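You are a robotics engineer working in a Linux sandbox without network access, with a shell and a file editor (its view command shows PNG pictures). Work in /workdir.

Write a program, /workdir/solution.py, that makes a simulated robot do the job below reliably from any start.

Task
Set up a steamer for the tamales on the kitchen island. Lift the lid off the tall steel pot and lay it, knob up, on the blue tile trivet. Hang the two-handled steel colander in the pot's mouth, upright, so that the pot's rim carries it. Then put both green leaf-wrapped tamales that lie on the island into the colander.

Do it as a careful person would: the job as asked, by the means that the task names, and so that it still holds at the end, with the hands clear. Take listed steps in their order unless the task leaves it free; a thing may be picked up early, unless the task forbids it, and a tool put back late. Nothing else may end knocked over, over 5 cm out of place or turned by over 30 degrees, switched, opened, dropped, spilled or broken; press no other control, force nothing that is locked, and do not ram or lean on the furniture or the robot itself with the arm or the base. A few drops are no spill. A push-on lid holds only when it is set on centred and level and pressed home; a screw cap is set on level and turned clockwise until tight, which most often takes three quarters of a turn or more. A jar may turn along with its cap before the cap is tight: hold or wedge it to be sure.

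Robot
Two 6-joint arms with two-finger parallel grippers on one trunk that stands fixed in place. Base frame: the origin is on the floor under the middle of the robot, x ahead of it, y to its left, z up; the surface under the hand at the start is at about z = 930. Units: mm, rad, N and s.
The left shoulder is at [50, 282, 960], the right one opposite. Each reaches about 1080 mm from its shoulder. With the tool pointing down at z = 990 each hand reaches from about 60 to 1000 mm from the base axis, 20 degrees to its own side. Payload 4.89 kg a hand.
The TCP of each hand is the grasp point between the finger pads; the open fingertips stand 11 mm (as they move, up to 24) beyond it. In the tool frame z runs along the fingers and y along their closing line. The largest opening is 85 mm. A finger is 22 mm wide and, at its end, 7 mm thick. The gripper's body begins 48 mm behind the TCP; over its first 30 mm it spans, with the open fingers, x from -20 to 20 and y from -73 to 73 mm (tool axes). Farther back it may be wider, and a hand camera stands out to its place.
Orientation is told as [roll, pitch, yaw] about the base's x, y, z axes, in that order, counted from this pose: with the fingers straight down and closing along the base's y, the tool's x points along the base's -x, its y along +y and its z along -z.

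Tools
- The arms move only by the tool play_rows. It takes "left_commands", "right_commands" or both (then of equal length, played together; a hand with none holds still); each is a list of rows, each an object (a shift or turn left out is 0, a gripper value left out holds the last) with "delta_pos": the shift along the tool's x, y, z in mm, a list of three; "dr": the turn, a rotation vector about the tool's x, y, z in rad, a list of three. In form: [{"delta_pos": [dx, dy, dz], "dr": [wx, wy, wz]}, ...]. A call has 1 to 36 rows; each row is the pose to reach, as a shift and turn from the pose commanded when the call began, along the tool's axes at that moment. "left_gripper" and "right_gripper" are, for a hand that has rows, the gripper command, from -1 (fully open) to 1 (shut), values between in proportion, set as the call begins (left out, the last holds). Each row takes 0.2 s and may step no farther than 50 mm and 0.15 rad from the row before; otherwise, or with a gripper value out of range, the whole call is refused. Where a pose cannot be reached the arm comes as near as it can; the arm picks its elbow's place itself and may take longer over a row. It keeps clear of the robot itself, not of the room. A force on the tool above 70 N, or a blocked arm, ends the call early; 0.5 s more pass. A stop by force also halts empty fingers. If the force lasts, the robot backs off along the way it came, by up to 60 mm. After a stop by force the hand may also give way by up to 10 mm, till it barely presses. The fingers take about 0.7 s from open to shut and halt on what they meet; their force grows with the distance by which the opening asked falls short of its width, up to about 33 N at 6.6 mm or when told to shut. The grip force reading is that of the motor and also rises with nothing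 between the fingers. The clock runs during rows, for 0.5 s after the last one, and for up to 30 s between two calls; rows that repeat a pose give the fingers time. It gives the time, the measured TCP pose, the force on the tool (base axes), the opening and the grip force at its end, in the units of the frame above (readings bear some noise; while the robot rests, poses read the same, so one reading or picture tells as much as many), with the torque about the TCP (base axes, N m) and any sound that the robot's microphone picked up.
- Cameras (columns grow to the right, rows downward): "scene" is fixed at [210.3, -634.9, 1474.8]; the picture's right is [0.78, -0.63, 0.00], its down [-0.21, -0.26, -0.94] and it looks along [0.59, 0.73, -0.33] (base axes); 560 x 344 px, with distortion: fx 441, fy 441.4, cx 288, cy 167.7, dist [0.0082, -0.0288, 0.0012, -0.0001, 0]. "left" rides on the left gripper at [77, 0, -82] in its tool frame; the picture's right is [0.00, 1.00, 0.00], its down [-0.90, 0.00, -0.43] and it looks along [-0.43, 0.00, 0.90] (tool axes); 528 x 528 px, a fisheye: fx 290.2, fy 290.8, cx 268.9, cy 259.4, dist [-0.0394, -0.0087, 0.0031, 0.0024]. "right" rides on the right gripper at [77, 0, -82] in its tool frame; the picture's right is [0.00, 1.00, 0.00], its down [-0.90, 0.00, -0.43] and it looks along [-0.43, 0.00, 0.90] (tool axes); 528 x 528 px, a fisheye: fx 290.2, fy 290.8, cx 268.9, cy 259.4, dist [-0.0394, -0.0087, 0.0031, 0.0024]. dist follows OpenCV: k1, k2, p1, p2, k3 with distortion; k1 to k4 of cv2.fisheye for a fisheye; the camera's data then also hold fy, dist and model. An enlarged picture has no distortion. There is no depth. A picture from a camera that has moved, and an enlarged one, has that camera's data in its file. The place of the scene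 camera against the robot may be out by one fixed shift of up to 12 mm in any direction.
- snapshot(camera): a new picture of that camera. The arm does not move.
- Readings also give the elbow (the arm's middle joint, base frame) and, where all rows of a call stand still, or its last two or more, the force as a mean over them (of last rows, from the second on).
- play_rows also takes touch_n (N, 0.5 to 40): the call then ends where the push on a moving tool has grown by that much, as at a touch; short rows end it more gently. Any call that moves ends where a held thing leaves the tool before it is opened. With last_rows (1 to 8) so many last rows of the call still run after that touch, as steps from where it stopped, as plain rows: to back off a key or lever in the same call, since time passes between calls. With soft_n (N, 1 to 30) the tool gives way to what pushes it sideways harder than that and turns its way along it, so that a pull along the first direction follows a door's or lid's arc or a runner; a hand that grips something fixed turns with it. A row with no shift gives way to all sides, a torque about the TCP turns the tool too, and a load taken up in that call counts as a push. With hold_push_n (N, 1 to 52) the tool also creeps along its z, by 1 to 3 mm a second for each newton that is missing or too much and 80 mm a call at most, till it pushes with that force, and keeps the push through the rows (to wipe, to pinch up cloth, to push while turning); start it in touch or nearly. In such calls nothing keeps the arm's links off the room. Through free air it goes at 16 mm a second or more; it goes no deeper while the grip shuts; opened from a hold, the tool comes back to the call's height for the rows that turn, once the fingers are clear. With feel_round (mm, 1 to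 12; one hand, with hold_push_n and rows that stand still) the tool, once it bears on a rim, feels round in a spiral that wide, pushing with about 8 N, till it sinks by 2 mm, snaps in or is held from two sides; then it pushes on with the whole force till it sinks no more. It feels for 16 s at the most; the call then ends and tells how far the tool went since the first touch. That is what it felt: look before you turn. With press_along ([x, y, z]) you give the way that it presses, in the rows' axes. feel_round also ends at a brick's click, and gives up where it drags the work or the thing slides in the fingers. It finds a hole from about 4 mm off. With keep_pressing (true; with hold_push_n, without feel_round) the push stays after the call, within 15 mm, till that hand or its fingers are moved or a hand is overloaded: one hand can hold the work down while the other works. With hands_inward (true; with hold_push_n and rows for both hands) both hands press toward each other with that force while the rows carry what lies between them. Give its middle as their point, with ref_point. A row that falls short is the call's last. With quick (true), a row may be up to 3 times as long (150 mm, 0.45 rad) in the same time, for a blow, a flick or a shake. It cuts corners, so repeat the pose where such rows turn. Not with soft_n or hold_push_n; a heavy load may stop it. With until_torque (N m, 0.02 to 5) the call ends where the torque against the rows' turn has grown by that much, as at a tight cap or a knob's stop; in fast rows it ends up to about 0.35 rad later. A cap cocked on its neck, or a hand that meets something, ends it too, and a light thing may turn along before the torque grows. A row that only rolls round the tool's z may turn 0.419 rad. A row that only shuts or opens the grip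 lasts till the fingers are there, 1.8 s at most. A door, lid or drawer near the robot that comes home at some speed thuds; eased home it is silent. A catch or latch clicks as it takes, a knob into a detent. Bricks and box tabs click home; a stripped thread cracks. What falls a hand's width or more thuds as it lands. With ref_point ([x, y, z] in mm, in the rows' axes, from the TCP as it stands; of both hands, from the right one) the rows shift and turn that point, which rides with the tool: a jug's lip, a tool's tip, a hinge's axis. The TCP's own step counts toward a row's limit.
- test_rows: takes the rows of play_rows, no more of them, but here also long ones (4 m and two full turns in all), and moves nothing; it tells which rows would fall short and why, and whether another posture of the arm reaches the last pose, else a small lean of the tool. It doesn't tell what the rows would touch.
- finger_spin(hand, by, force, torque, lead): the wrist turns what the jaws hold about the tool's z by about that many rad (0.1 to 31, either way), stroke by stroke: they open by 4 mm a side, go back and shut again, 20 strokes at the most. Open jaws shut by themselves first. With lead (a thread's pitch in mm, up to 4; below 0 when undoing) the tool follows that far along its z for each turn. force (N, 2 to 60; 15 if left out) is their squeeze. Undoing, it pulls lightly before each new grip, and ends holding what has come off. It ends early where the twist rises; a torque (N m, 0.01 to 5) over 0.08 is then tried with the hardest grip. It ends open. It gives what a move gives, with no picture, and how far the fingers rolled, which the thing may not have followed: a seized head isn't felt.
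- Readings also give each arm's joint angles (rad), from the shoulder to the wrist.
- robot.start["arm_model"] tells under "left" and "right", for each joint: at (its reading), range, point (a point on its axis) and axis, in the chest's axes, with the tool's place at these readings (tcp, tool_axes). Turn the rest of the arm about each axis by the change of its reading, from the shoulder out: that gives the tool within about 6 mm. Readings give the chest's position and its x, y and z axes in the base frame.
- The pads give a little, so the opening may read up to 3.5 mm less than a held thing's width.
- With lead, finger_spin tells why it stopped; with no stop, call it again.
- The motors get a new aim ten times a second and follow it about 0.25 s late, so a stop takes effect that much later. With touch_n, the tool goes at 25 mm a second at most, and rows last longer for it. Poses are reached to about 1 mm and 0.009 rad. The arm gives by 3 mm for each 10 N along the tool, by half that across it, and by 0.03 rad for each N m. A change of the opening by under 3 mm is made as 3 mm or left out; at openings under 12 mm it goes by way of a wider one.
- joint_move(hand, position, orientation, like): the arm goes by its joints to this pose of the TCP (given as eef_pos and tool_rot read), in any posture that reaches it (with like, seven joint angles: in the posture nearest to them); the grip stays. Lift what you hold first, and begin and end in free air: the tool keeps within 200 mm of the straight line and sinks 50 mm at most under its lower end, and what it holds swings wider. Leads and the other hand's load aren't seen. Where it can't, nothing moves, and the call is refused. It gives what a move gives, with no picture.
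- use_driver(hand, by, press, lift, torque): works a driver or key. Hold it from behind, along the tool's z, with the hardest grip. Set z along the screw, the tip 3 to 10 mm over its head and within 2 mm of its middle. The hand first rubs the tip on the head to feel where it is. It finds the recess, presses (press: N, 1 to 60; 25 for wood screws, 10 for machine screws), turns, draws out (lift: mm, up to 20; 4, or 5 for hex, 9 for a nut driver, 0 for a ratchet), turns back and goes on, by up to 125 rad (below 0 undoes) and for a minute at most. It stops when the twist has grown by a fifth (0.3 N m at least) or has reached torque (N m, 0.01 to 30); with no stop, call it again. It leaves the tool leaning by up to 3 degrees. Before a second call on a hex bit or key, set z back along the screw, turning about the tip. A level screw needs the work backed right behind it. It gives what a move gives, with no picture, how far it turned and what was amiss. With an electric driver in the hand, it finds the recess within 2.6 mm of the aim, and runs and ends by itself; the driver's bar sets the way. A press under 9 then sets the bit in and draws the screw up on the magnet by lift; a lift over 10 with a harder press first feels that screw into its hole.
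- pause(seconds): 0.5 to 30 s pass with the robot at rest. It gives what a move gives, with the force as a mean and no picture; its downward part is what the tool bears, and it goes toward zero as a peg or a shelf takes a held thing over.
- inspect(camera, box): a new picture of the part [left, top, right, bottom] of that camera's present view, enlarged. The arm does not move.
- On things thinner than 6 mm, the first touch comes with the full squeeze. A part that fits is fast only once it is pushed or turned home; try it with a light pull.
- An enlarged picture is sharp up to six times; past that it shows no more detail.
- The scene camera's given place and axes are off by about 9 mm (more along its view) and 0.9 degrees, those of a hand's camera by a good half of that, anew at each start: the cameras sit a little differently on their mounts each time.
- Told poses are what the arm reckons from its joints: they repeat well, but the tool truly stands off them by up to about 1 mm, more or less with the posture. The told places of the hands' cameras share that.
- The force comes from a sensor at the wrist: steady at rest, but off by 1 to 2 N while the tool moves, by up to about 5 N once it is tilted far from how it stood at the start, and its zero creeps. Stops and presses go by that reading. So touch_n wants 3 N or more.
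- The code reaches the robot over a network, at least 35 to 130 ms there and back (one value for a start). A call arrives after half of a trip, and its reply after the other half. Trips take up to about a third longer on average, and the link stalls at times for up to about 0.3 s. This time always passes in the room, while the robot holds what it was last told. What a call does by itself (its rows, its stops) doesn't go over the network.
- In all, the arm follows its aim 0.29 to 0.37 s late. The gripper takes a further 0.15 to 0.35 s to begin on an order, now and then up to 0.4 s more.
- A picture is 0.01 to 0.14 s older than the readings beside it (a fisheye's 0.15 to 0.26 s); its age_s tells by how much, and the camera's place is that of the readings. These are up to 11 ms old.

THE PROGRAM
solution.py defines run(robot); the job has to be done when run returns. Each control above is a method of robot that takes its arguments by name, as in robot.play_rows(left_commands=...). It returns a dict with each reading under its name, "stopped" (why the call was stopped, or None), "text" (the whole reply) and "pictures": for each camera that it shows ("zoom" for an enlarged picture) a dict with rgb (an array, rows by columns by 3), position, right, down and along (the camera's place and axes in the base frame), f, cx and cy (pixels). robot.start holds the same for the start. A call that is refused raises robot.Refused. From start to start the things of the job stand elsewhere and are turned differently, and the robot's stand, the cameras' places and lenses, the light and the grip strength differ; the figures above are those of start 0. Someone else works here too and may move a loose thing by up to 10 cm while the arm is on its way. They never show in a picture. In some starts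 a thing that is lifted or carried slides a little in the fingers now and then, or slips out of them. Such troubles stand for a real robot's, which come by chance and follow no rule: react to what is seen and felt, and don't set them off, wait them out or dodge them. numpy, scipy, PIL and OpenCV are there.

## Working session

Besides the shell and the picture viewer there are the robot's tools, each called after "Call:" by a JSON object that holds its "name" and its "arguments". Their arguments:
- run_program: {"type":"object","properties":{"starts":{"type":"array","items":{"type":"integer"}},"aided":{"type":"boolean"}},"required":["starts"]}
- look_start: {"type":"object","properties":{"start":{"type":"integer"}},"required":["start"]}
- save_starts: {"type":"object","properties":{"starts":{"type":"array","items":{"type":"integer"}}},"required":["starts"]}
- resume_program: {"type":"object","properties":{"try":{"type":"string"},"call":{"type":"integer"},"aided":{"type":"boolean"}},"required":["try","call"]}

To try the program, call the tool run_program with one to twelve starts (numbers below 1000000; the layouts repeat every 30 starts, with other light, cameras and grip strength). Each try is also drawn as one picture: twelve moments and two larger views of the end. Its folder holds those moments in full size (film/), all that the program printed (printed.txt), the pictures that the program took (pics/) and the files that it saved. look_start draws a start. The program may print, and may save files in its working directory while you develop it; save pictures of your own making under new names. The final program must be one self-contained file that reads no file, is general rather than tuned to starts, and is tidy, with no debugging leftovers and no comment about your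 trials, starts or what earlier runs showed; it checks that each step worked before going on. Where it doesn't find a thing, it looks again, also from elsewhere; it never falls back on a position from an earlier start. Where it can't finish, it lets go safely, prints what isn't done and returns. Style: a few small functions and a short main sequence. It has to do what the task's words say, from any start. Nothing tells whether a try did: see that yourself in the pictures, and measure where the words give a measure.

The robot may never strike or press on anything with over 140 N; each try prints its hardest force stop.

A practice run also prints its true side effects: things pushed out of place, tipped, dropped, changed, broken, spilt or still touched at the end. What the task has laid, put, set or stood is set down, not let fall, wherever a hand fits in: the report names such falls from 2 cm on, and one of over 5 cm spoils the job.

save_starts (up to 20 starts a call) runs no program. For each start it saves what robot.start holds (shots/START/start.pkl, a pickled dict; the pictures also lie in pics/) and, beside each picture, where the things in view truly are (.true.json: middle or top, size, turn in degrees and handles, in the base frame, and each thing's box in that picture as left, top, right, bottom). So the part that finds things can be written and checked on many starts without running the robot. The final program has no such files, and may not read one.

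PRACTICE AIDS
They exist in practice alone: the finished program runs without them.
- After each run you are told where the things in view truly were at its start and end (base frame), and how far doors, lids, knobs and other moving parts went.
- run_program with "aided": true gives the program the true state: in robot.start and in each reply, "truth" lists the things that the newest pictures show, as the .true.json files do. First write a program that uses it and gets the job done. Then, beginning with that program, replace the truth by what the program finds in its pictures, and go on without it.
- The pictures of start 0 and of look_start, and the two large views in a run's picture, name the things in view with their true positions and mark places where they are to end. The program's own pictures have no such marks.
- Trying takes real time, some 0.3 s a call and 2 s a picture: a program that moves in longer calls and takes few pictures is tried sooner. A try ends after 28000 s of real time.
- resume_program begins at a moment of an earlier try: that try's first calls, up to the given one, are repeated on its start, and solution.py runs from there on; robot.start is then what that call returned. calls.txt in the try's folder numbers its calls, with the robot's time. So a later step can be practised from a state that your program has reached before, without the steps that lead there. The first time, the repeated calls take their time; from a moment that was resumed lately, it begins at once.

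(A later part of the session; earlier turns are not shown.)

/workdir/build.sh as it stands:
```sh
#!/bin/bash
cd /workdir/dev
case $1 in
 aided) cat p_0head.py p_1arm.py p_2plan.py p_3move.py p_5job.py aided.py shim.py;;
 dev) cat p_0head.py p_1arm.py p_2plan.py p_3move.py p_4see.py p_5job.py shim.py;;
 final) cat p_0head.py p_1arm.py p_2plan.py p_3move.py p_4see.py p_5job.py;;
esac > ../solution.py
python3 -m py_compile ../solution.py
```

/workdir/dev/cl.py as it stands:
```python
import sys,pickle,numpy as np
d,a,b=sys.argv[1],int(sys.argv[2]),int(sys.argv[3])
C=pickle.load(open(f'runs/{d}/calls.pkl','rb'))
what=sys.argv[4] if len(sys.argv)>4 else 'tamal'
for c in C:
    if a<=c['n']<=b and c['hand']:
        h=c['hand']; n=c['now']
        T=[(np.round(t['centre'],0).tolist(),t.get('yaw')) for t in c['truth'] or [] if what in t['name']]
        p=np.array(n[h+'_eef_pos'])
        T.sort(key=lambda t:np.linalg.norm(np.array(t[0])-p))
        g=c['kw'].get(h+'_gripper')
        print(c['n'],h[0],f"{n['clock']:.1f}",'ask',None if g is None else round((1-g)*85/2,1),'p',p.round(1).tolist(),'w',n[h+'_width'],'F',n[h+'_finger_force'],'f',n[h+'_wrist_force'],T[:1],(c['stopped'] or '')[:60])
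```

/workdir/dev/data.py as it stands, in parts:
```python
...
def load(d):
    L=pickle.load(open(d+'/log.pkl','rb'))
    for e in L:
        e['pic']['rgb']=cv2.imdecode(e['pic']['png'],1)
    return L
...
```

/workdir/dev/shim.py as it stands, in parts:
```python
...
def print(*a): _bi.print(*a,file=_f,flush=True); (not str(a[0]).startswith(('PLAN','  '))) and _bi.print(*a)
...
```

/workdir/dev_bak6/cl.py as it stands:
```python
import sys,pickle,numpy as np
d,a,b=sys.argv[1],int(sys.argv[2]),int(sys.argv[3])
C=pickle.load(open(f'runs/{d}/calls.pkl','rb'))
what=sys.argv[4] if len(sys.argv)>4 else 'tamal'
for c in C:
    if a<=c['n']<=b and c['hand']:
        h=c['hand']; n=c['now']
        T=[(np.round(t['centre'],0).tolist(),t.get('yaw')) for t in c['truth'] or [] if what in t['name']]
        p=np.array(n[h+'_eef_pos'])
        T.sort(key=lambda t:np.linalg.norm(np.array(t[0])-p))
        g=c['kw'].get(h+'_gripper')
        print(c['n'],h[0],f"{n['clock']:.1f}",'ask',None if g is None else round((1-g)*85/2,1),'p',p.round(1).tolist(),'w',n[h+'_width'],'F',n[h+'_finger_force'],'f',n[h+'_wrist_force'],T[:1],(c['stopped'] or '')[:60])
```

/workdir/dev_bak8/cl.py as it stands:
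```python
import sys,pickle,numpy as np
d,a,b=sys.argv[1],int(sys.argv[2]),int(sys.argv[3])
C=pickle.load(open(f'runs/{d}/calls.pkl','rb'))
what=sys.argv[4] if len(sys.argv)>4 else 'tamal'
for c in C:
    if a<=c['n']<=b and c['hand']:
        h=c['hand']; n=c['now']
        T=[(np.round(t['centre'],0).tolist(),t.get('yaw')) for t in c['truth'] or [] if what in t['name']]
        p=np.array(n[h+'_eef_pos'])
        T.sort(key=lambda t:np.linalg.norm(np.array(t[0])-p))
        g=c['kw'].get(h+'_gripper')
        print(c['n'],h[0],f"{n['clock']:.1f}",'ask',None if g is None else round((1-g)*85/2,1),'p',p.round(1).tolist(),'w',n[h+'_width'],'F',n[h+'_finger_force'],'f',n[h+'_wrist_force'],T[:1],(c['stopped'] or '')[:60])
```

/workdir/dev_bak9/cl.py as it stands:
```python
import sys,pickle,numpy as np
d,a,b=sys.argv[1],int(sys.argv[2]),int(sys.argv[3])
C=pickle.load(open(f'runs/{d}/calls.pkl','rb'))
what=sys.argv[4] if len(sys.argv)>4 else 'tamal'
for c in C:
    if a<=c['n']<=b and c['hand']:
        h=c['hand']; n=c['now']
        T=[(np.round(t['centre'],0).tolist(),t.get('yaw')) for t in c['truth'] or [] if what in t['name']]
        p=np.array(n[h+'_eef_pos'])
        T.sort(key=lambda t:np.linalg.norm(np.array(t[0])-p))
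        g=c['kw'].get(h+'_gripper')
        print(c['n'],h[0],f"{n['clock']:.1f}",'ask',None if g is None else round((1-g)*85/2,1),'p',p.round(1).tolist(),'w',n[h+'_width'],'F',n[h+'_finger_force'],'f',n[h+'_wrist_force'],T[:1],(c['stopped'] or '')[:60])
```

View /workdir/runs/080_start238/film.png

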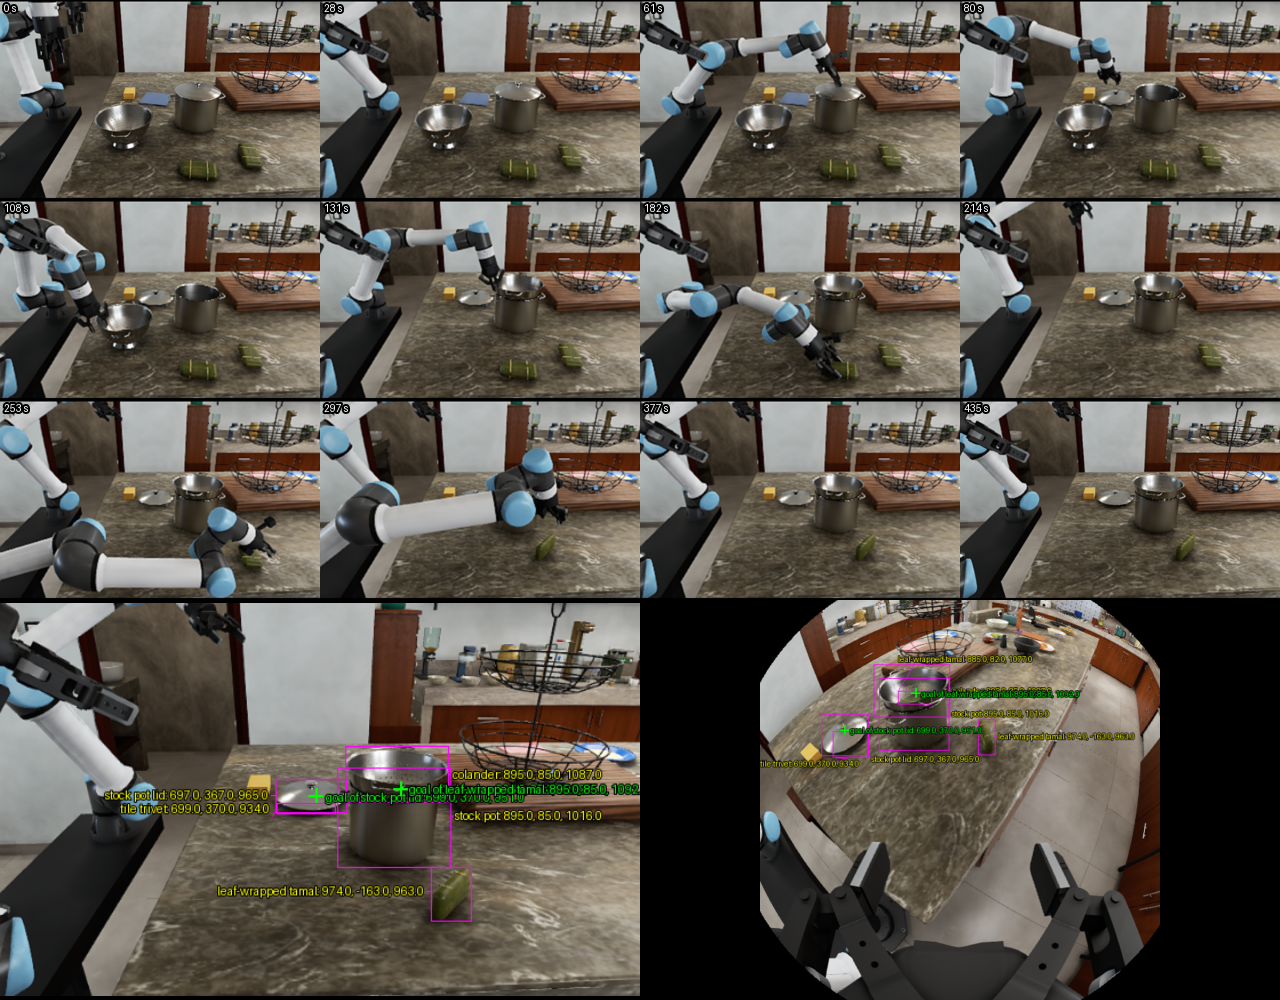

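```bash
cd /workdir && ./build.sh dev
```

```text
(no output)
```

Call:
{"name": "run_program", "arguments": {"starts": [237,238], "aided": true}}

```text
start 237: the program ran to its end; ended at 356 s after 188 calls; force stops 0; side effects: none; picture: runs/081_start237/film.png
truly, at the start (base frame, mm): stock pot lid middle [913.0, 102.0, 1123.0], turned 85.0 degrees; tile trivet middle [684.0, 338.0, 934.0], turned -97.0 degrees; colander middle [490.0, 46.0, 992.0], turned 6.0 degrees; stock pot middle [913.0, 102.0, 1016.0], turned 85.0 degrees; leaf-wrapped tamal middle [441.0, -303.0, 944.0], turned -180.0 degrees; leaf-wrapped tamal middle [1004.0, -202.0, 944.0], turned -91.0 degrees; block of cheese middle [489.0, 320.0, 950.0]
truly, at the end (base frame, mm): stock pot lid middle [682.0, 336.0, 965.0], turned 154.0 degrees; tile trivet middle [684.0, 338.0, 934.0], turned -97.0 degrees; colander middle [912.0, 102.0, 1087.0], turned 75.0 degrees; stock pot middle [913.0, 103.0, 1016.0], turned 85.0 degrees; leaf-wrapped tamal middle [914.0, 101.0, 1079.0], turned -173.0 degrees; leaf-wrapped tamal middle [907.0, 98.0, 1107.0], turned -23.0 degrees
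The right arm did not get there: stopped in row 4 (right hand): the held thing left the tool; the commanded pose is now the measured one.

start 238: the program ran to its end; ended at 474 s after 231 calls; force stops 0; side effects: tamal broken; picture: runs/081_start238/film.png
truly, at the start (base frame, mm): stock pot lid middle [895.0, 85.0, 1123.0], turned -173.0 degrees; tile trivet middle [699.0, 370.0, 934.0], turned -105.0 degrees; colander middle [561.0, -59.0, 992.0], turned -90.0 degrees; stock pot middle [895.0, 85.0, 1016.0], turned -173.0 degrees; leaf-wrapped tamal middle [844.0, -267.0, 944.0], turned 170.0 degrees; leaf-wrapped tamal middle [1061.0, -195.0, 944.0], turned 80.0 degrees
truly, at the end (base frame, mm): stock pot lid middle [697.0, 368.0, 965.0], turned -107.0 degrees; tile trivet middle [699.0, 370.0, 934.0], turned -105.0 degrees; colander middle [895.0, 85.0, 1087.0], turned -109.0 degrees; stock pot middle [895.0, 85.0, 1016.0], turned -173.0 degrees; leaf-wrapped tamal middle [889.0, 83.0, 1077.0], turned -173.0 degrees; leaf-wrapped tamal middle [890.0, 84.0, 1106.0], turned 38.0 degrees
The tamal is not where it was.
The right arm did not get there: it fell short.
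The right arm did not get there: stopped in row 9 (right hand): the held thing left the tool; the commanded pose is now the measured one.
```

```bash
cd /workdir; sed -n '/PLAN tamal/,$p' runs/081_start238/trace.txt | sed 's/colander\[.*| tamal/.. tamal/; s/SURVEY\(.\{12\}\).*| \(tamal.*\)/SURVEY\1\2/' | cut -c1-150; python3 dev/cl.py 081_start238 78 231 tamal | grep -v "w 8[45]\.. F 0\..*ask None" | cut -c1-175
```

```text
  [71] PLAN tamal left -1.2 [ 891.   85. 1085.]
  [71] PLAN tamal right 10.8 [599.   1. 948.]
The tamal is not where it was.
  [85] SURVEY True in=0 .. tamal[1058, -193, 944] t0 e[-3, 2, 0] 0.33
  [85] PLAN tamal right -27.3 [ 882.   74. 1101.]
  [85] PLAN tamal right -13.6 [605.  -6. 954.]
  [88] CLOSE tamal[1062, -193, 944] t0 e[1, 2, 0]
  [91] CLOSE tamal[1062, -193, 944] t0 e[1, 2, 0]
The right arm did not get there: it fell short.
  [101] SURVEY True in=0 .. tamal[1062, -193, 944] t0 e[1, 2, 0] 0.29
  [101] PLAN tamal left -2.3 [ 891.   84. 1085.]
  [101] PLAN tamal left -2.1 [594.   1. 949.]
  [105] CLOSE tamal[852, -183, 944] t0 e[1, 0, 0]
  [108] CLOSE tamal[852, -183, 944] t0 e[1, 0, 0]
  [111] CLOSE tamal[854, -184, 944] t0 e[3, -1, 0]
  [121] LOAD tamal[600, -1, 993] t0 e[-1, 4, 3]
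    [123] stop stopped in row 12 (left hand): the force on the tool changed by as much as was asked; the 
  [132] SURVEY True in=0 .. tamal[1062, -193, 944] t0 e[1, 2, 0] 0.29
  [132] PLAN tamal left 6.1 [ 891.   84. 1082.]
  [136] CLOSE tamal[602, -2, 944] t0 e[1, 2, 1]
  [139] CLOSE tamal[600, -3, 944] t0 e[-1, 1, 1]
  [142] CLOSE tamal[598, -3, 944] t0 e[-3, 1, 1]
  [152] LOAD tamal[854, 84, 1188] t10 e[-1, 3, 3] -> colander[893, 84, 1150] t0 e[-1, -1, 0]
    [154] stop stopped in row 23 (left hand): the force on the tool changed by as much as was asked; the 
  [159] INSIDE True
  [165] SURVEY True in=1 .. tamal[1062, -193, 944] t0 e[1, 2, 0] 0.28
  [165] PLAN tamal left -inf None
  [165] PLAN tamal left -inf None
  [174] SURVEY True in=1 .. tamal[1022, -182, 944] t0 e[-1, 2, 0] 0.38
  [174] PLAN tamal right 5.2 [ 890.   81. 1110.]
  [177] CLOSE tamal[1024, -184, 944] t0 e[1, 0, 0]
  [180] CLOSE tamal[1023, -184, 944] t0 e[0, 0, 0]
  [183] CLOSE tamal[1024, -183, 944] t0 e[1, 1, 0]
    [189] stop stopped in row 9 (right hand): the held thing left the tool; the commanded pose is now the
The right arm did not get there: stopped in row 9 (right hand): the held thing left the tool; the commanded pose is now the measured one.
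  [195] INSIDE False
  [200] SURVEY True in=1 .. tamal[968, -194, 944] t0 e[1, 2, 0] 0.41
  [200] PLAN tamal right 3.7 [ 890.   82. 1110.]
  [203] CLOSE tamal[968, -196, 944] t0 e[1, 0, 0]
  [206] CLOSE tamal[968, -197, 944] t0 e[1, -1, 0]
  [209] CLOSE tamal[969, -196, 944] t0 e[2, 0, 0]
  [219] LOAD tamal[860, 63, 1187] t1 e[0, -3, 4] -> colander[894, 85, 1150] t0 e[0, 0, 0]
    [221] stop stopped in row 20 (right hand): the force on the tool changed by as much as was asked; the
  [226] INSIDE True
  [231] SURVEY True in=2 colander[894, 86, 1150] t0 e[-1, 1, 0] 0.48 | lid[700, 368, 982] t0 e[3, 0, -4] 0.58 | pot[894, 86, 1102] t0 e[-1, 1, 0] 0.08
  cpu 54
78 r 171.3 ask None p [824.5, -260.1, 1017.0] w 85.3 F 0.2 f [-0.5, -0.3, -0.2] [([851.0, -183.0, 944.0], 168.0)] 
79 r 173.4 ask None p [810.8, -256.5, 1075.3] w 85.3 F 0.0 f [0.1, -0.5, -0.6] [([851.0, -183.0, 944.0], 168.0)] 
80 r 181.6 ask 85.0 p [525.0, -415.7, 1364.6] w 85.3 F 0.1 f [2.3, 0.3, -0.5] [([851.0, -183.0, 944.0], 168.0)] 
81 r 183.8 ask 85.0 p [480.1, -400.4, 1399.5] w 85.3 F 0.0 f [2.1, 0.2, -0.8] [([851.0, -183.0, 944.0], 168.0)] 
86 r 195.3 ask 85.0 p [1035.1, -242.2, 1000.0] w 85.3 F 0.0 f [2.4, 0.3, -0.1] [([1061.0, -195.0, 944.0], 80.0)] 
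89 r 198.1 ask None p [1047.5, -227.8, 983.5] w 85.3 F 0.1 f [3.0, -0.2, -0.6] [([1061.0, -195.0, 944.0], 80.0)] 
92 r 201.6 ask None p [1051.2, -215.8, 969.8] w 85.3 F 0.1 f [2.7, 0.1, -0.1] [([1061.0, -195.0, 944.0], 80.0)] 
94 r 204.8 ask 85.0 p [1051.2, -215.9, 969.8] w 85.3 F 0.0 f [2.7, 0.1, -0.2] [([1061.0, -195.0, 944.0], 80.0)] 
95 r 205.8 ask None p [1051.2, -215.9, 969.8] w 85.3 F 0.2 f [2.9, 0.2, 0.0] [([1061.0, -195.0, 944.0], 80.0)] 
96 r 207.8 ask None p [1031.4, -261.9, 1003.0] w 85.3 F 0.1 f [2.7, 0.3, 0.0] [([1061.0, -195.0, 944.0], 80.0)] 
97 r 212.7 ask 85.0 p [480.9, -399.6, 1400.8] w 85.3 F 0.0 f [1.7, 0.1, -0.4] [([851.0, -183.0, 944.0], 168.0)] 
102 l 232.9 ask 85.0 p [767.9, 84.5, 1277.6] w 84.8 F 0.1 f [0.1, -1.1, 1.9] [([851.0, -183.0, 944.0], 168.0)] 
103 l 236.7 ask 85.0 p [803.6, -180.1, 999.2] w 84.8 F 0.0 f [0.8, -0.9, 2.5] [([851.0, -183.0, 944.0], 168.0)] 
106 l 239.4 ask None p [819.4, -181.1, 981.5] w 84.8 F 0.0 f [0.7, -0.5, 2.4] [([851.0, -183.0, 944.0], 168.0)] 
109 l 244.0 ask None p [846.1, -183.0, 948.2] w 84.8 F 0.0 f [1.2, -1.2, 2.4] [([851.0, -183.0, 944.0], 168.0)] 
112 l 246.7 ask 85.0 p [846.0, -182.8, 946.0] w 85.3 F 0.1 f [2.1, -1.4, 6.4] [([851.0, -182.0, 943.0], 168.0)] 
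113 l 250.9 ask 61.5 p [846.1, -182.7, 950.7] w 64.0 F 15.2 f [1.7, -0.3, 6.2] [([854.0, -187.0, 944.0], 173.0)] 
114 l 252.5 ask 61.5 p [845.9, -182.8, 950.8] w 64.0 F 14.7 f [1.4, -0.1, 6.8] [([853.0, -187.0, 944.0], 173.0)] 
115 l 253.5 ask None p [845.7, -183.0, 950.8] w 64.0 F 14.3 f [1.6, -0.4, 5.2] [([853.0, -187.0, 944.0], 173.0)] 
116 l 255.2 ask None p [836.6, -182.3, 976.6] w 64.0 F 13.1 f [1.1, -0.6, -0.3] [([844.0, -186.0, 969.0], 174.0)] 
117 l 259.6 ask None p [594.1, 0.1, 997.1] w 64.0 F 10.4 f [1.5, -1.5, 0.4] [([601.0, -5.0, 990.0], 167.0)] 
122 l 263.2 ask None p [594.5, 1.2, 998.4] w 64.0 F 10.7 f [0.9, -1.6, 0.4] [([601.0, -4.0, 992.0], 166.0)] 
123 l 266.4 ask None p [594.5, 0.6, 950.3] w 64.0 F 10.4 f [1.3, -2.4, 2.7] [([601.0, -4.0, 943.0], 166.0)] stopped in row 12 (left hand): the force on the tool changed
124 l 268.4 ask 80.0 p [594.4, 0.7, 950.3] w 80.7 F 0.1 f [0.3, -1.2, 2.4] [([601.0, -4.0, 943.0], 167.0)] 
125 l 269.4 ask None p [594.4, 0.7, 950.3] w 80.7 F 0.1 f [0.4, -1.8, 2.1] [([601.0, -4.0, 943.0], 167.0)] 
126 l 271.6 ask None p [533.3, 10.2, 992.2] w 80.7 F 0.1 f [0.8, -1.3, 1.2] [([601.0, -4.0, 943.0], 167.0)] 
127 l 279.8 ask 85.0 p [538.9, 353.5, 1286.8] w 85.3 F 0.1 f [-0.1, -1.6, 0.4] [([601.0, -4.0, 943.0], 167.0)] 
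128 l 283.2 ask 85.0 p [479.9, 399.6, 1400.4] w 85.3 F 0.0 f [0.4, -1.2, 0.9] [([601.0, -4.0, 943.0], 167.0)] 
133 l 298.5 ask 85.0 p [597.4, 125.8, 1120.7] w 85.3 F 0.0 f [-0.4, -0.7, 0.7] [([601.0, -4.0, 943.0], 167.0)] 
134 l 301.3 ask 85.0 p [586.3, 2.6, 1016.1] w 85.3 F 0.1 f [0.3, 0.0, 0.8] [([601.0, -4.0, 943.0], 167.0)] 
137 l 304.1 ask None p [591.8, -0.9, 992.6] w 85.3 F 0.0 f [0.3, -1.0, 0.6] [([601.0, -4.0, 943.0], 167.0)] 
140 l 309.0 ask None p [599.2, -2.8, 947.9] w 85.3 F 0.1 f [0.0, -0.6, 1.1] [([601.0, -4.0, 943.0], 167.0)] 
143 l 311.7 ask 85.0 p [598.9, -2.7, 943.3] w 85.3 F 0.1 f [-0.1, 0.0, 1.4] [([601.0, -4.0, 943.0], 167.0)] 
144 l 315.9 ask 61.5 p [600.2, -2.9, 950.5] w 65.1 F 17.2 f [0.3, -0.3, -1.5] [([602.0, -7.0, 944.0], 167.0)] 
145 l 317.6 ask 61.5 p [600.3, -2.9, 950.7] w 65.1 F 17.4 f [0.7, -0.6, -1.6] [([602.0, -7.0, 944.0], 167.0)] 
146 l 318.6 ask None p [600.3, -2.9, 950.7] w 65.1 F 17.8 f [0.3, -0.4, -1.8] [([602.0, -7.0, 944.0], 167.0)] 
147 l 320.2 ask None p [588.3, -4.0, 978.4] w 65.1 F 17.2 f [0.8, -0.1, -1.7] [([590.0, -9.0, 972.0], 167.0)] 
148 l 325.8 ask None p [852.1, 84.2, 1192.0] w 64.0 F 12.8 f [1.2, -1.2, -0.3] [([855.0, 81.0, 1185.0], -178.0)] 
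153 l 330.0 ask None p [851.3, 84.4, 1191.4] w 64.0 F 13.2 f [0.9, -0.4, -0.1] [([854.0, 81.0, 1184.0], -178.0)] 
154 l 335.3 ask None p [884.5, 84.7, 1096.9] w 63.2 F 10.2 f [0.7, -1.5, -0.4] [([888.0, 81.0, 1090.0], -174.0)] stopped in row 23 (left hand): the force on the tool changed
155 l 337.1 ask 80.0 p [884.3, 84.8, 1096.9] w 80.7 F 0.0 f [1.0, -1.3, 0.8] [([889.0, 83.0, 1078.0], -173.0)] 
156 l 338.1 ask None p [884.3, 84.8, 1096.9] w 80.7 F 0.1 f [1.0, -1.3, 0.9] [([889.0, 83.0, 1078.0], -173.0)] 
157 l 340.1 ask None p [845.8, 82.3, 1157.1] w 80.7 F 0.2 f [0.9, -0.5, 1.0] [([889.0, 83.0, 1078.0], -173.0)] 
160 l 349.6 ask 85.0 p [540.6, 383.0, 1384.2] w 85.3 F 0.1 f [-0.6, -2.4, -0.8] [([889.0, 83.0, 1078.0], -173.0)] 
161 l 352.8 ask 85.0 p [480.2, 400.1, 1399.8] w 85.3 F 0.0 f [0.9, -1.4, 0.5] [([889.0, 83.0, 1078.0], -173.0)] 
166 r 362.4 ask 0.0 p [1109.4, -245.7, 1005.7] w 0.0 F 34.8 f [0.9, -0.1, -0.1] [([1061.0, -195.0, 944.0], 80.0)] 
167 r 365.2 ask None p [1109.3, -245.5, 959.6] w 0.0 F 35.0 f [1.1, 0.0, 0.2] [([1061.0, -195.0, 944.0], 80.0)] 
168 r 369.2 ask None p [1032.5, -254.3, 960.6] w 0.0 F 34.6 f [3.0, -0.8, 1.8] [([1024.0, -184.0, 944.0], 53.0)] 
169 r 371.1 ask None p [1043.3, -254.8, 1004.8] w 0.0 F 34.8 f [1.3, -0.6, 0.1] [([1023.0, -184.0, 944.0], 53.0)] 
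170 r 375.7 ask 85.0 p [478.5, -399.2, 1397.8] w 85.3 F 0.1 f [1.7, -0.7, 0.3] [([889.0, 83.0, 1078.0], -173.0)] 
175 r 384.9 ask 85.0 p [996.6, -205.2, 1010.5] w 85.3 F 0.1 f [1.1, 0.1, 0.2] [([1023.0, -184.0, 944.0], 53.0)] 
178 r 388.7 ask None p [1008.4, -198.6, 990.0] w 85.3 F 0.1 f [0.8, -0.7, 0.4] [([1023.0, -184.0, 944.0], 53.0)] 
181 r 393.4 ask None p [1020.8, -186.9, 949.6] w 85.3 F 0.1 f [1.1, -0.9, 0.3] [([1023.0, -184.0, 944.0], 53.0)] 
184 r 396.0 ask 85.0 p [1020.8, -186.6, 945.0] w 85.3 F 0.2 f [1.4, 0.1, 0.9] [([1023.0, -184.0, 944.0], 53.0)] 
185 r 400.3 ask 61.5 p [1020.3, -186.9, 950.8] w 66.4 F 23.3 f [1.2, -0.7, -1.9] [([1023.0, -182.0, 944.0], 51.0)] 
186 r 401.9 ask 61.5 p [1020.4, -186.8, 951.2] w 66.4 F 22.4 f [1.5, -0.7, -1.8] [([1023.0, -182.0, 945.0], 51.0)] 
187 r 402.9 ask None p [1020.4, -186.8, 951.1] w 66.4 F 22.6 f [1.4, -0.4, -1.7] [([1023.0, -182.0, 945.0], 51.0)] 
188 r 404.5 ask None p [1010.8, -187.7, 980.1] w 66.4 F 22.7 f [0.8, -0.6, -1.6] [([1014.0, -183.0, 973.0], 51.0)] 
189 r 407.2 ask None p [922.1, -188.6, 1197.7] w 62.1 F 0.0 f [0.7, -0.3, -0.5] [([967.0, -196.0, 944.0], 34.0)] stopped in row 9 (right hand): the held thing left the tool;
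191 r 410.9 ask 80.0 p [922.0, -188.6, 1197.7] w 79.9 F 0.0 f [0.6, -1.2, 0.1] [([967.0, -196.0, 944.0], 34.0)] 
192 r 411.9 ask None p [922.0, -188.6, 1197.7] w 79.9 F 0.1 f [0.6, -0.7, 0.0] [([967.0, -196.0, 944.0], 34.0)] 
193 r 413.7 ask None p [898.5, -210.8, 1249.2] w 79.9 F 0.0 f [1.0, -0.5, 0.2] [([967.0, -196.0, 944.0], 34.0)] 
196 r 418.6 ask 85.0 p [480.6, -399.5, 1400.4] w 84.8 F 0.1 f [1.9, -0.2, 0.1] [([967.0, -196.0, 944.0], 34.0)] 
201 r 426.8 ask 85.0 p [944.3, -216.6, 1010.8] w 84.8 F 0.1 f [0.7, -0.3, -1.1] [([967.0, -196.0, 944.0], 34.0)] 
204 r 429.4 ask None p [951.4, -211.8, 990.1] w 84.8 F 0.2 f [1.1, -0.7, 0.3] [([967.0, -196.0, 944.0], 34.0)] 
207 r 434.0 ask None p [965.5, -198.0, 950.1] w 84.8 F 0.0 f [1.0, -0.8, 0.3] [([967.0, -196.0, 944.0], 34.0)] 
210 r 436.7 ask 85.0 p [965.6, -198.2, 945.3] w 84.8 F 0.5 f [1.4, -0.4, 1.5] [([967.0, -196.0, 944.0], 34.0)] 
211 r 440.9 ask 61.5 p [965.7, -198.3, 951.0] w 65.1 F 17.9 f [0.7, -0.4, -1.6] [([969.0, -195.0, 944.0], 36.0)] 
212 r 442.5 ask 61.5 p [965.9, -198.1, 951.8] w 65.1 F 17.2 f [1.1, -0.3, -1.4] [([969.0, -195.0, 945.0], 36.0)] 
213 r 443.5 ask None p [965.9, -198.1, 951.7] w 64.8 F 17.0 f [0.8, -0.8, -1.4] [([969.0, -195.0, 945.0], 36.0)] 
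214 r 445.8 ask None p [955.1, -199.2, 980.3] w 63.7 F 7.6 f [1.1, -0.7, -1.8] [([959.0, -195.0, 970.0], 41.0)] 
215 r 451.2 ask None p [856.8, 62.4, 1192.5] w 63.7 F 8.3 f [0.7, -0.5, -1.6] [([860.0, 66.0, 1182.0], 37.0)] 
220 r 455.8 ask None p [855.6, 64.1, 1194.0] w 63.7 F 7.7 f [1.0, -0.2, -1.4] [([859.0, 67.0, 1184.0], 37.0)] 
221 r 460.4 ask None p [886.8, 80.9, 1117.0] w 63.7 F 7.7 f [0.7, -0.7, -1.6] [([890.0, 84.0, 1108.0], 38.0)] stopped in row 20 (right hand): the force on the tool change
222 r 462.6 ask 80.0 p [886.8, 80.7, 1118.0] w 80.5 F 0.1 f [1.2, -0.4, -0.4] [([890.0, 84.0, 1106.0], 38.0)] 
223 r 463.6 ask None p [886.8, 80.7, 1118.1] w 80.5 F 0.1 f [1.1, -0.7, -0.5] [([890.0, 84.0, 1106.0], 38.0)] 
224 r 465.7 ask None p [847.5, 59.3, 1172.8] w 80.5 F 0.1 f [0.8, -0.7, -0.4] [([890.0, 84.0, 1106.0], 38.0)] 
227 r 471.4 ask 85.0 p [480.7, -399.7, 1401.5] w 85.3 F 0.0 f [1.5, -0.4, -0.2] [([890.0, 84.0, 1106.0], 38.0)] 
```

```bash
cd /workdir && python3 - <<'E'
import pickle,glob,numpy as np
rows=[];drops=[]
for d in sorted(glob.glob('runs/06[5-9]*')+glob.glob('runs/0[78]*')):
    try: C=pickle.load(open(d+'/calls.pkl','rb'))
    except: continue
    F=[]
    for i,c in enumerate(C):
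        h=c['hand']
        if h and c['kw'].get(h+'_gripper') is not None and 55<(1-c['kw'][h+'_gripper'])*42.5<61.9 and C[i-1]['kw'].get(h+'_gripper')==-1:
            F.append((c['now'][h+'_finger_force'],c['now'][h+'_width']))
        if h and c['stopped'] and 'left the tool' in c['stopped'] and c['now'][h+'_width']>50: drops.append((d[5:],round(c['now'][h+'_eef_pos'][2])))
    if F: rows.append((max(f for f,w in F),d[5:],F))
rows.sort(reverse=True); print(len(rows),'runs',sum(len(r[2]) for r in rows),'closings')
for r in rows[:10]: print(r[1],r[2])
print(sorted(drops,key=lambda x:-x[1])[:14])
E
awk '$4=="play_rows"{printf "%s:%.1f ",$1,$2-t} {t=$2} $4=="snapshot"{printf "s "}' runs/080_start237/calls.txt
```

```text
84 runs 208 closings
068_start98 [(26.6, 68.8), (19.9, 68.8), (17.0, 68.0)]
077_start355 [(26.1, 66.7), (21.7, 65.5)]
068_start97 [(19.4, 65.9), (23.8, 67.3), (16.4, 65.2)]
066_start48 [(23.5, 67.7), (21.8, 67.1)]
081_start238 [(15.2, 64.0), (17.2, 65.1), (23.3, 66.4), (17.9, 65.1)]
073_start85 [(20.1, 65.2), (21.8, 66.0), (22.3, 65.6)]
077_start85 [(22.2, 66.4), (21.3, 65.6)]
070_start94 [(16.6, 68.8), (14.1, 67.3), (21.8, 69.2)]
065_start39 [(21.3, 68.8), (15.1, 67.0)]
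067_start62 [(14.5, 67.3), (21.0, 67.7)]
[('067_start70', 1290), ('068_start103', 1203), ('081_start238', 1198), ('065_start46', 1172), ('065_start46', 1132), ('065_start44', 1104), ('073_start85', 1103), ('067_start60', 1099), ('077_start44', 1096), ('081_start237', 1076), ('070_start103', 1075), ('065_start46', 1074), ('067_start70', 1070), ('070_start103', 1065)]
1:3.6 s 4:7.5 s 7:4.6 s 10:7.4 s s s 17:12.5 18:2.4 s 21:1.7 s 24:3.7 s 27:3.2 28:0.9 29:1.5 30:5.3 s s 35:1.2 36:2.9 37:1.9 38:0.9 39:1.9 40:8.2 s s 45:7.7 s 48:1.4 s 51:3.5 s 54:2.8 55:0.9 56:1.5 57:5.3 s s 62:3.2 63:5.7 64:2.8 65:1.1 66:1.9 67:3.9 s s 72:21.8 73:2.1 s 76:1.3 s 79:3.3 s 82:1.4 83:4.5 84:1.5 85:0.9 86:1.5 87:4.9 89:1.9 90:0.9 91:1.8 s 94:8.2 95:2.5 s s 100:34.3 s 103:1.3 105:1.5 106:1.0 107:1.7 108:4.7 s s 113:21.7 114:2.7 s 117:1.9 s 120:3.3 s 123:1.3 124:4.1 125:1.5 126:0.9 127:1.5 128:5.1 s s 133:1.5 134:5.7 135:1.9 136:1.0 137:1.9 s 140:8.2 141:3.5 s s 146:7.5 s 149:1.3 s 152:3.0 s 155:1.3 156:1.6 157:1.5 158:0.9 159:1.5 160:7.3 s s 165:1.0 166:2.9 167:1.9 168:0.9 169:1.7 170:4.3 s s 175:7.1 s 178:1.7 s 181:3.3 s 184:1.3 185:4.2 186:1.5 187:0.9 188:1.5 189:5.7 s s 194:1.7 195:4.5 196:1.9 197:0.9 198:1.9 s 201:3.7 s s 
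```

View /workdir/runs/080_start237/film.png

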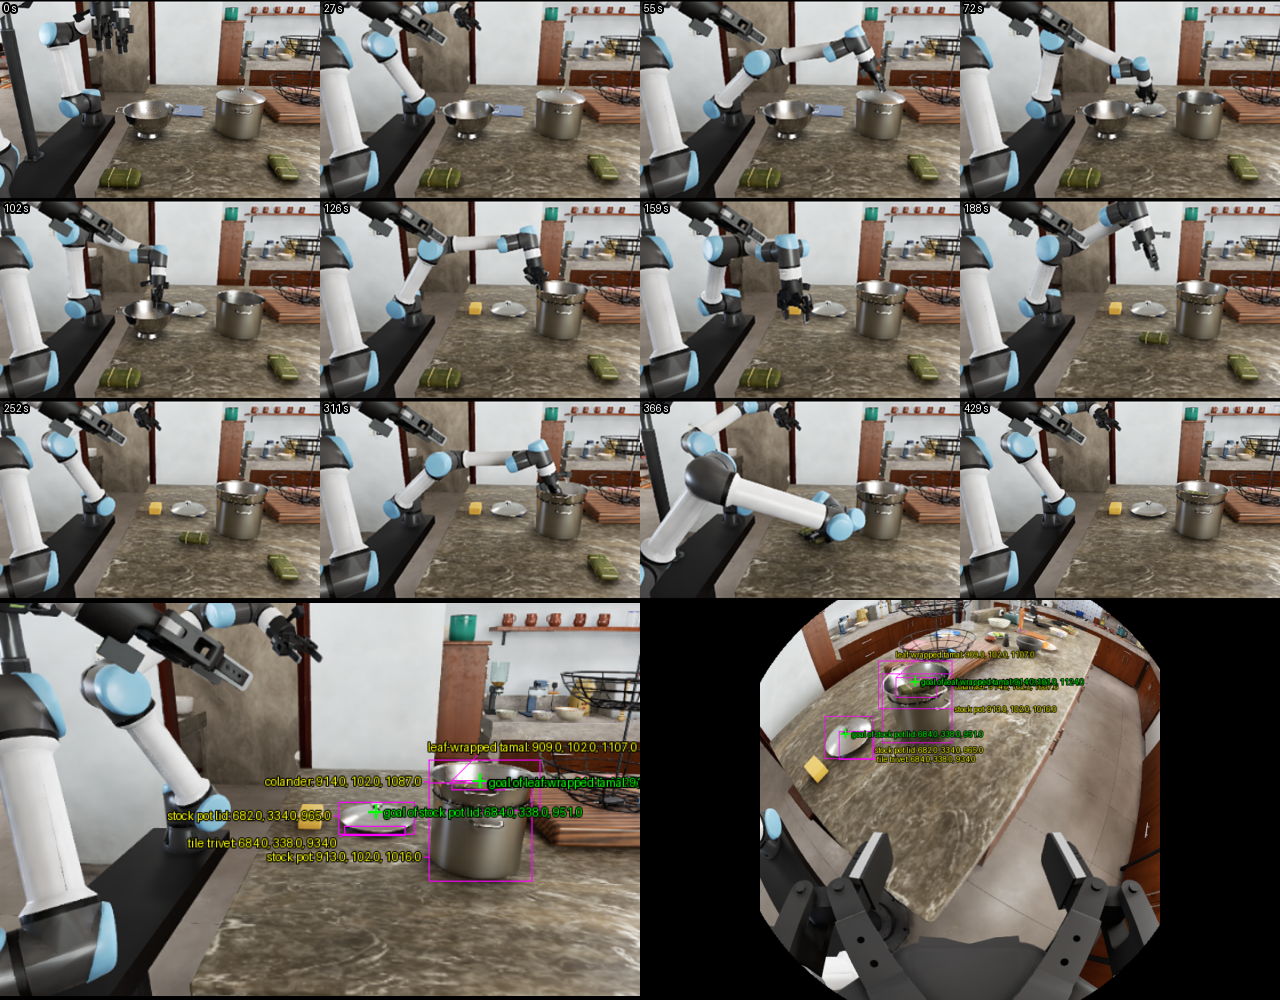

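```bash
cd /workdir && cat > solution.py <<'E'
def run(robot):
    print("\n".join(l[:260] for l in robot.start["text"].splitlines() if not l.startswith(("left","chest"))))
    print([t for t in robot.start.get("truth", []) if "tamal" in t["name"]])
E
```

```text
(no output)
```

Call:
{"name": "resume_program", "arguments": {"try": "080_start237", "call": 156, "aided": true}}

```text
start 237: the program ran to its end; ended at 349 s after 0 calls; force stops 1, the hardest at 70 N; side effects: tamal is still touched; picture: runs/082_start237/film.png
truly, at the start (base frame, mm): stock pot lid middle [913.0, 102.0, 1123.0], turned 85.0 degrees; tile trivet middle [684.0, 338.0, 934.0], turned -97.0 degrees; colander middle [490.0, 46.0, 992.0], turned 6.0 degrees; stock pot middle [913.0, 102.0, 1016.0], turned 85.0 degrees; leaf-wrapped tamal middle [441.0, -303.0, 944.0], turned -180.0 degrees; leaf-wrapped tamal middle [1004.0, -202.0, 944.0], turned -91.0 degrees; block of cheese middle [489.0, 320.0, 950.0]
truly, at the end (base frame, mm): stock pot lid middle [682.0, 334.0, 965.0], turned 150.0 degrees; tile trivet middle [684.0, 338.0, 934.0], turned -97.0 degrees; colander middle [914.0, 102.0, 1087.0], turned 74.0 degrees; stock pot middle [913.0, 102.0, 1016.0], turned 85.0 degrees; leaf-wrapped tamal middle [909.0, 100.0, 1079.0], turned -173.0 degrees; leaf-wrapped tamal middle [1006.0, -198.0, 944.0], turned -98.0 degrees
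clock: 348.9
right_eef_pos: [1003.2, -208.8, 952.2]
right_tool_rot: [0.107, 0.962, -1.641]
right_wrist_force: [0.1, 0.7, 3.0]
right_moment: [0.6, 0.21, 0.25]
right_width: 65.5
right_finger_force: 9.4
right_joint angles: [-0.131, 1.246, 0.0, 0.365, 1.709, 0.607, 1.616]
right_elbow: [460.0, -466.0, 1096.1]
right joints allow a turn about the tool's z of: [1.396, -4.538]
stops so far: 1, the hardest at 70 N
stopped in row 6 (right hand): the force on the tool passed its limit at 70 N (the readings are from after the stop); the commanded pose is now the measured one
[{'name': 'leaf-wrapped tamal', 'centre': [909.0, 100.0, 1079.0], 'size': [130.0, 70.0, 28.0], 'yaw': -173.0, 'tilt': 6, 'foot_top_z': [1058.0, 1100.0]}, {'name': 'leaf-wrapped tamal', 'centre': [1006.0, -198.0, 944.0], 'size': [130.0, 70.0, 28.0], 'yaw': -98.0, 'tilt': 0, 'foot_top_z': [930.0, 958.0]}]
```

Call:
{"name": "resume_program", "arguments": {"try": "080_start237", "call": 155, "aided": true}}

```text
start 237: the program ran to its end; ended at 347 s after 0 calls; force stops 0; side effects: none; picture: runs/083_start237/film.png
truly, at the start (base frame, mm): stock pot lid middle [913.0, 102.0, 1123.0], turned 85.0 degrees; tile trivet middle [684.0, 338.0, 934.0], turned -97.0 degrees; colander middle [490.0, 46.0, 992.0], turned 6.0 degrees; stock pot middle [913.0, 102.0, 1016.0], turned 85.0 degrees; leaf-wrapped tamal middle [441.0, -303.0, 944.0], turned -180.0 degrees; leaf-wrapped tamal middle [1004.0, -202.0, 944.0], turned -91.0 degrees; block of cheese middle [489.0, 320.0, 950.0]
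truly, at the end (base frame, mm): stock pot lid middle [682.0, 334.0, 965.0], turned 150.0 degrees; tile trivet middle [684.0, 338.0, 934.0], turned -97.0 degrees; colander middle [914.0, 102.0, 1087.0], turned 74.0 degrees; stock pot middle [913.0, 102.0, 1016.0], turned 85.0 degrees; leaf-wrapped tamal middle [909.0, 100.0, 1079.0], turned -173.0 degrees; leaf-wrapped tamal middle [1004.0, -202.0, 944.0], turned -91.0 degrees
clock: 347.3
right_eef_pos: [1005.1, -206.8, 947.9]
right_tool_rot: [0.12, 0.979, -1.635]
right_wrist_force: [0.6, 1.5, 1.1]
right_moment: [0.3, 0.02, -0.05]
right_width: 85.2
right_finger_force: 0.3
right_joint angles: [-0.131, 1.244, 0.0, 0.393, 1.754, 0.592, 1.632]
right_elbow: [460.0, -466.0, 1096.1]
right joints allow a turn about the tool's z of: [1.396, -4.712]
[{'name': 'leaf-wrapped tamal', 'centre': [909.0, 100.0, 1079.0], 'size': [130.0, 70.0, 28.0], 'yaw': -173.0, 'tilt': 6, 'foot_top_z': [1058.0, 1100.0]}, {'name': 'leaf-wrapped tamal', 'centre': [1004.0, -202.0, 944.0], 'size': [130.0, 70.0, 28.0], 'yaw': -91.0, 'tilt': 0, 'foot_top_z': [930.0, 958.0]}]
```

```bash
cd /workdir && ./build.sh final; python3 - <<'E'
import cv2,numpy as np
ims=[]
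for n in ['182_left','184_right','188_right','203_right','206_right','235_right','238_right','249_left']:
    im=cv2.imread(f'runs/080_start238/pics/{n}.png'); im=cv2.resize(im,(350,350),interpolation=cv2.INTER_AREA); cv2.putText(im,n,(5,20),0,0.6,(0,255,255),2); ims.append(im)
cv2.imwrite('pics/w5.png',np.vstack([np.hstack(ims[:4]),np.hstack(ims[4:])]))
E
cat runs/080_start238/pics/184_right.json | tr -d ' \n' | cut -c1-600; echo; cat dev/x5.py; awk '$4=="play_rows"{printf "%s ",$1} $4=="snapshot"{printf "s%s ",$1}' runs/080_start238/calls.txt | cut -c380-900
```

```text
{"position":[462.0,-411.8,1509.2],"right":[0.564,-0.8257,-0.0014],"down":[-0.7221,-0.4924,-0.4858],"along":[0.4005,0.275,-0.8741],"f":290.2,"cx":268.9,"cy":259.4,"fy":290.8,"dist":[-0.0394,-0.0087,0.0031,0.0024],"model":"fisheye","age_s":0.189}



def get_bearings(job):
    import re
    for h,(a,b) in zip(SIDE,CALS): job.errors[h]=np.r_[np.array(a.split(),float),np.radians(np.array(b.split(),float))]
    job.laid_in,job.upset=1,True
    job.things={"colander":Thing("colander",np.array([850,158,1150.]),euler("Z",np.radians(48))),"pot":Thing("pot",np.array([850,158,1102.]),np.eye(3)),
      "trivet":Thing("trivet",np.array([837,445,938.]),np.eye(3)),"lid":Thing("lid",np.array([835,446,982.]),np.eye(3))}


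CALS=[('-1.9  4.2 -3.9', '0.28 0.21 0.18'), ('-4.9  4.5 -5.3', '-0.25 -0.08 -0.33')]
44 146 147 148 s150 151 s153 s155 156 s158 160 161 162 s164 165 s167 s169 170 s172 173 s175 176 178 179 180 181 s183 s185 186 s188 190 191 192 s194 195 s197 s199 200 s202 203 s205 206 208 209 210 s212 213 s215 s217 218 s220 221 s223 224 226 227 228 229 s231 s233 
```

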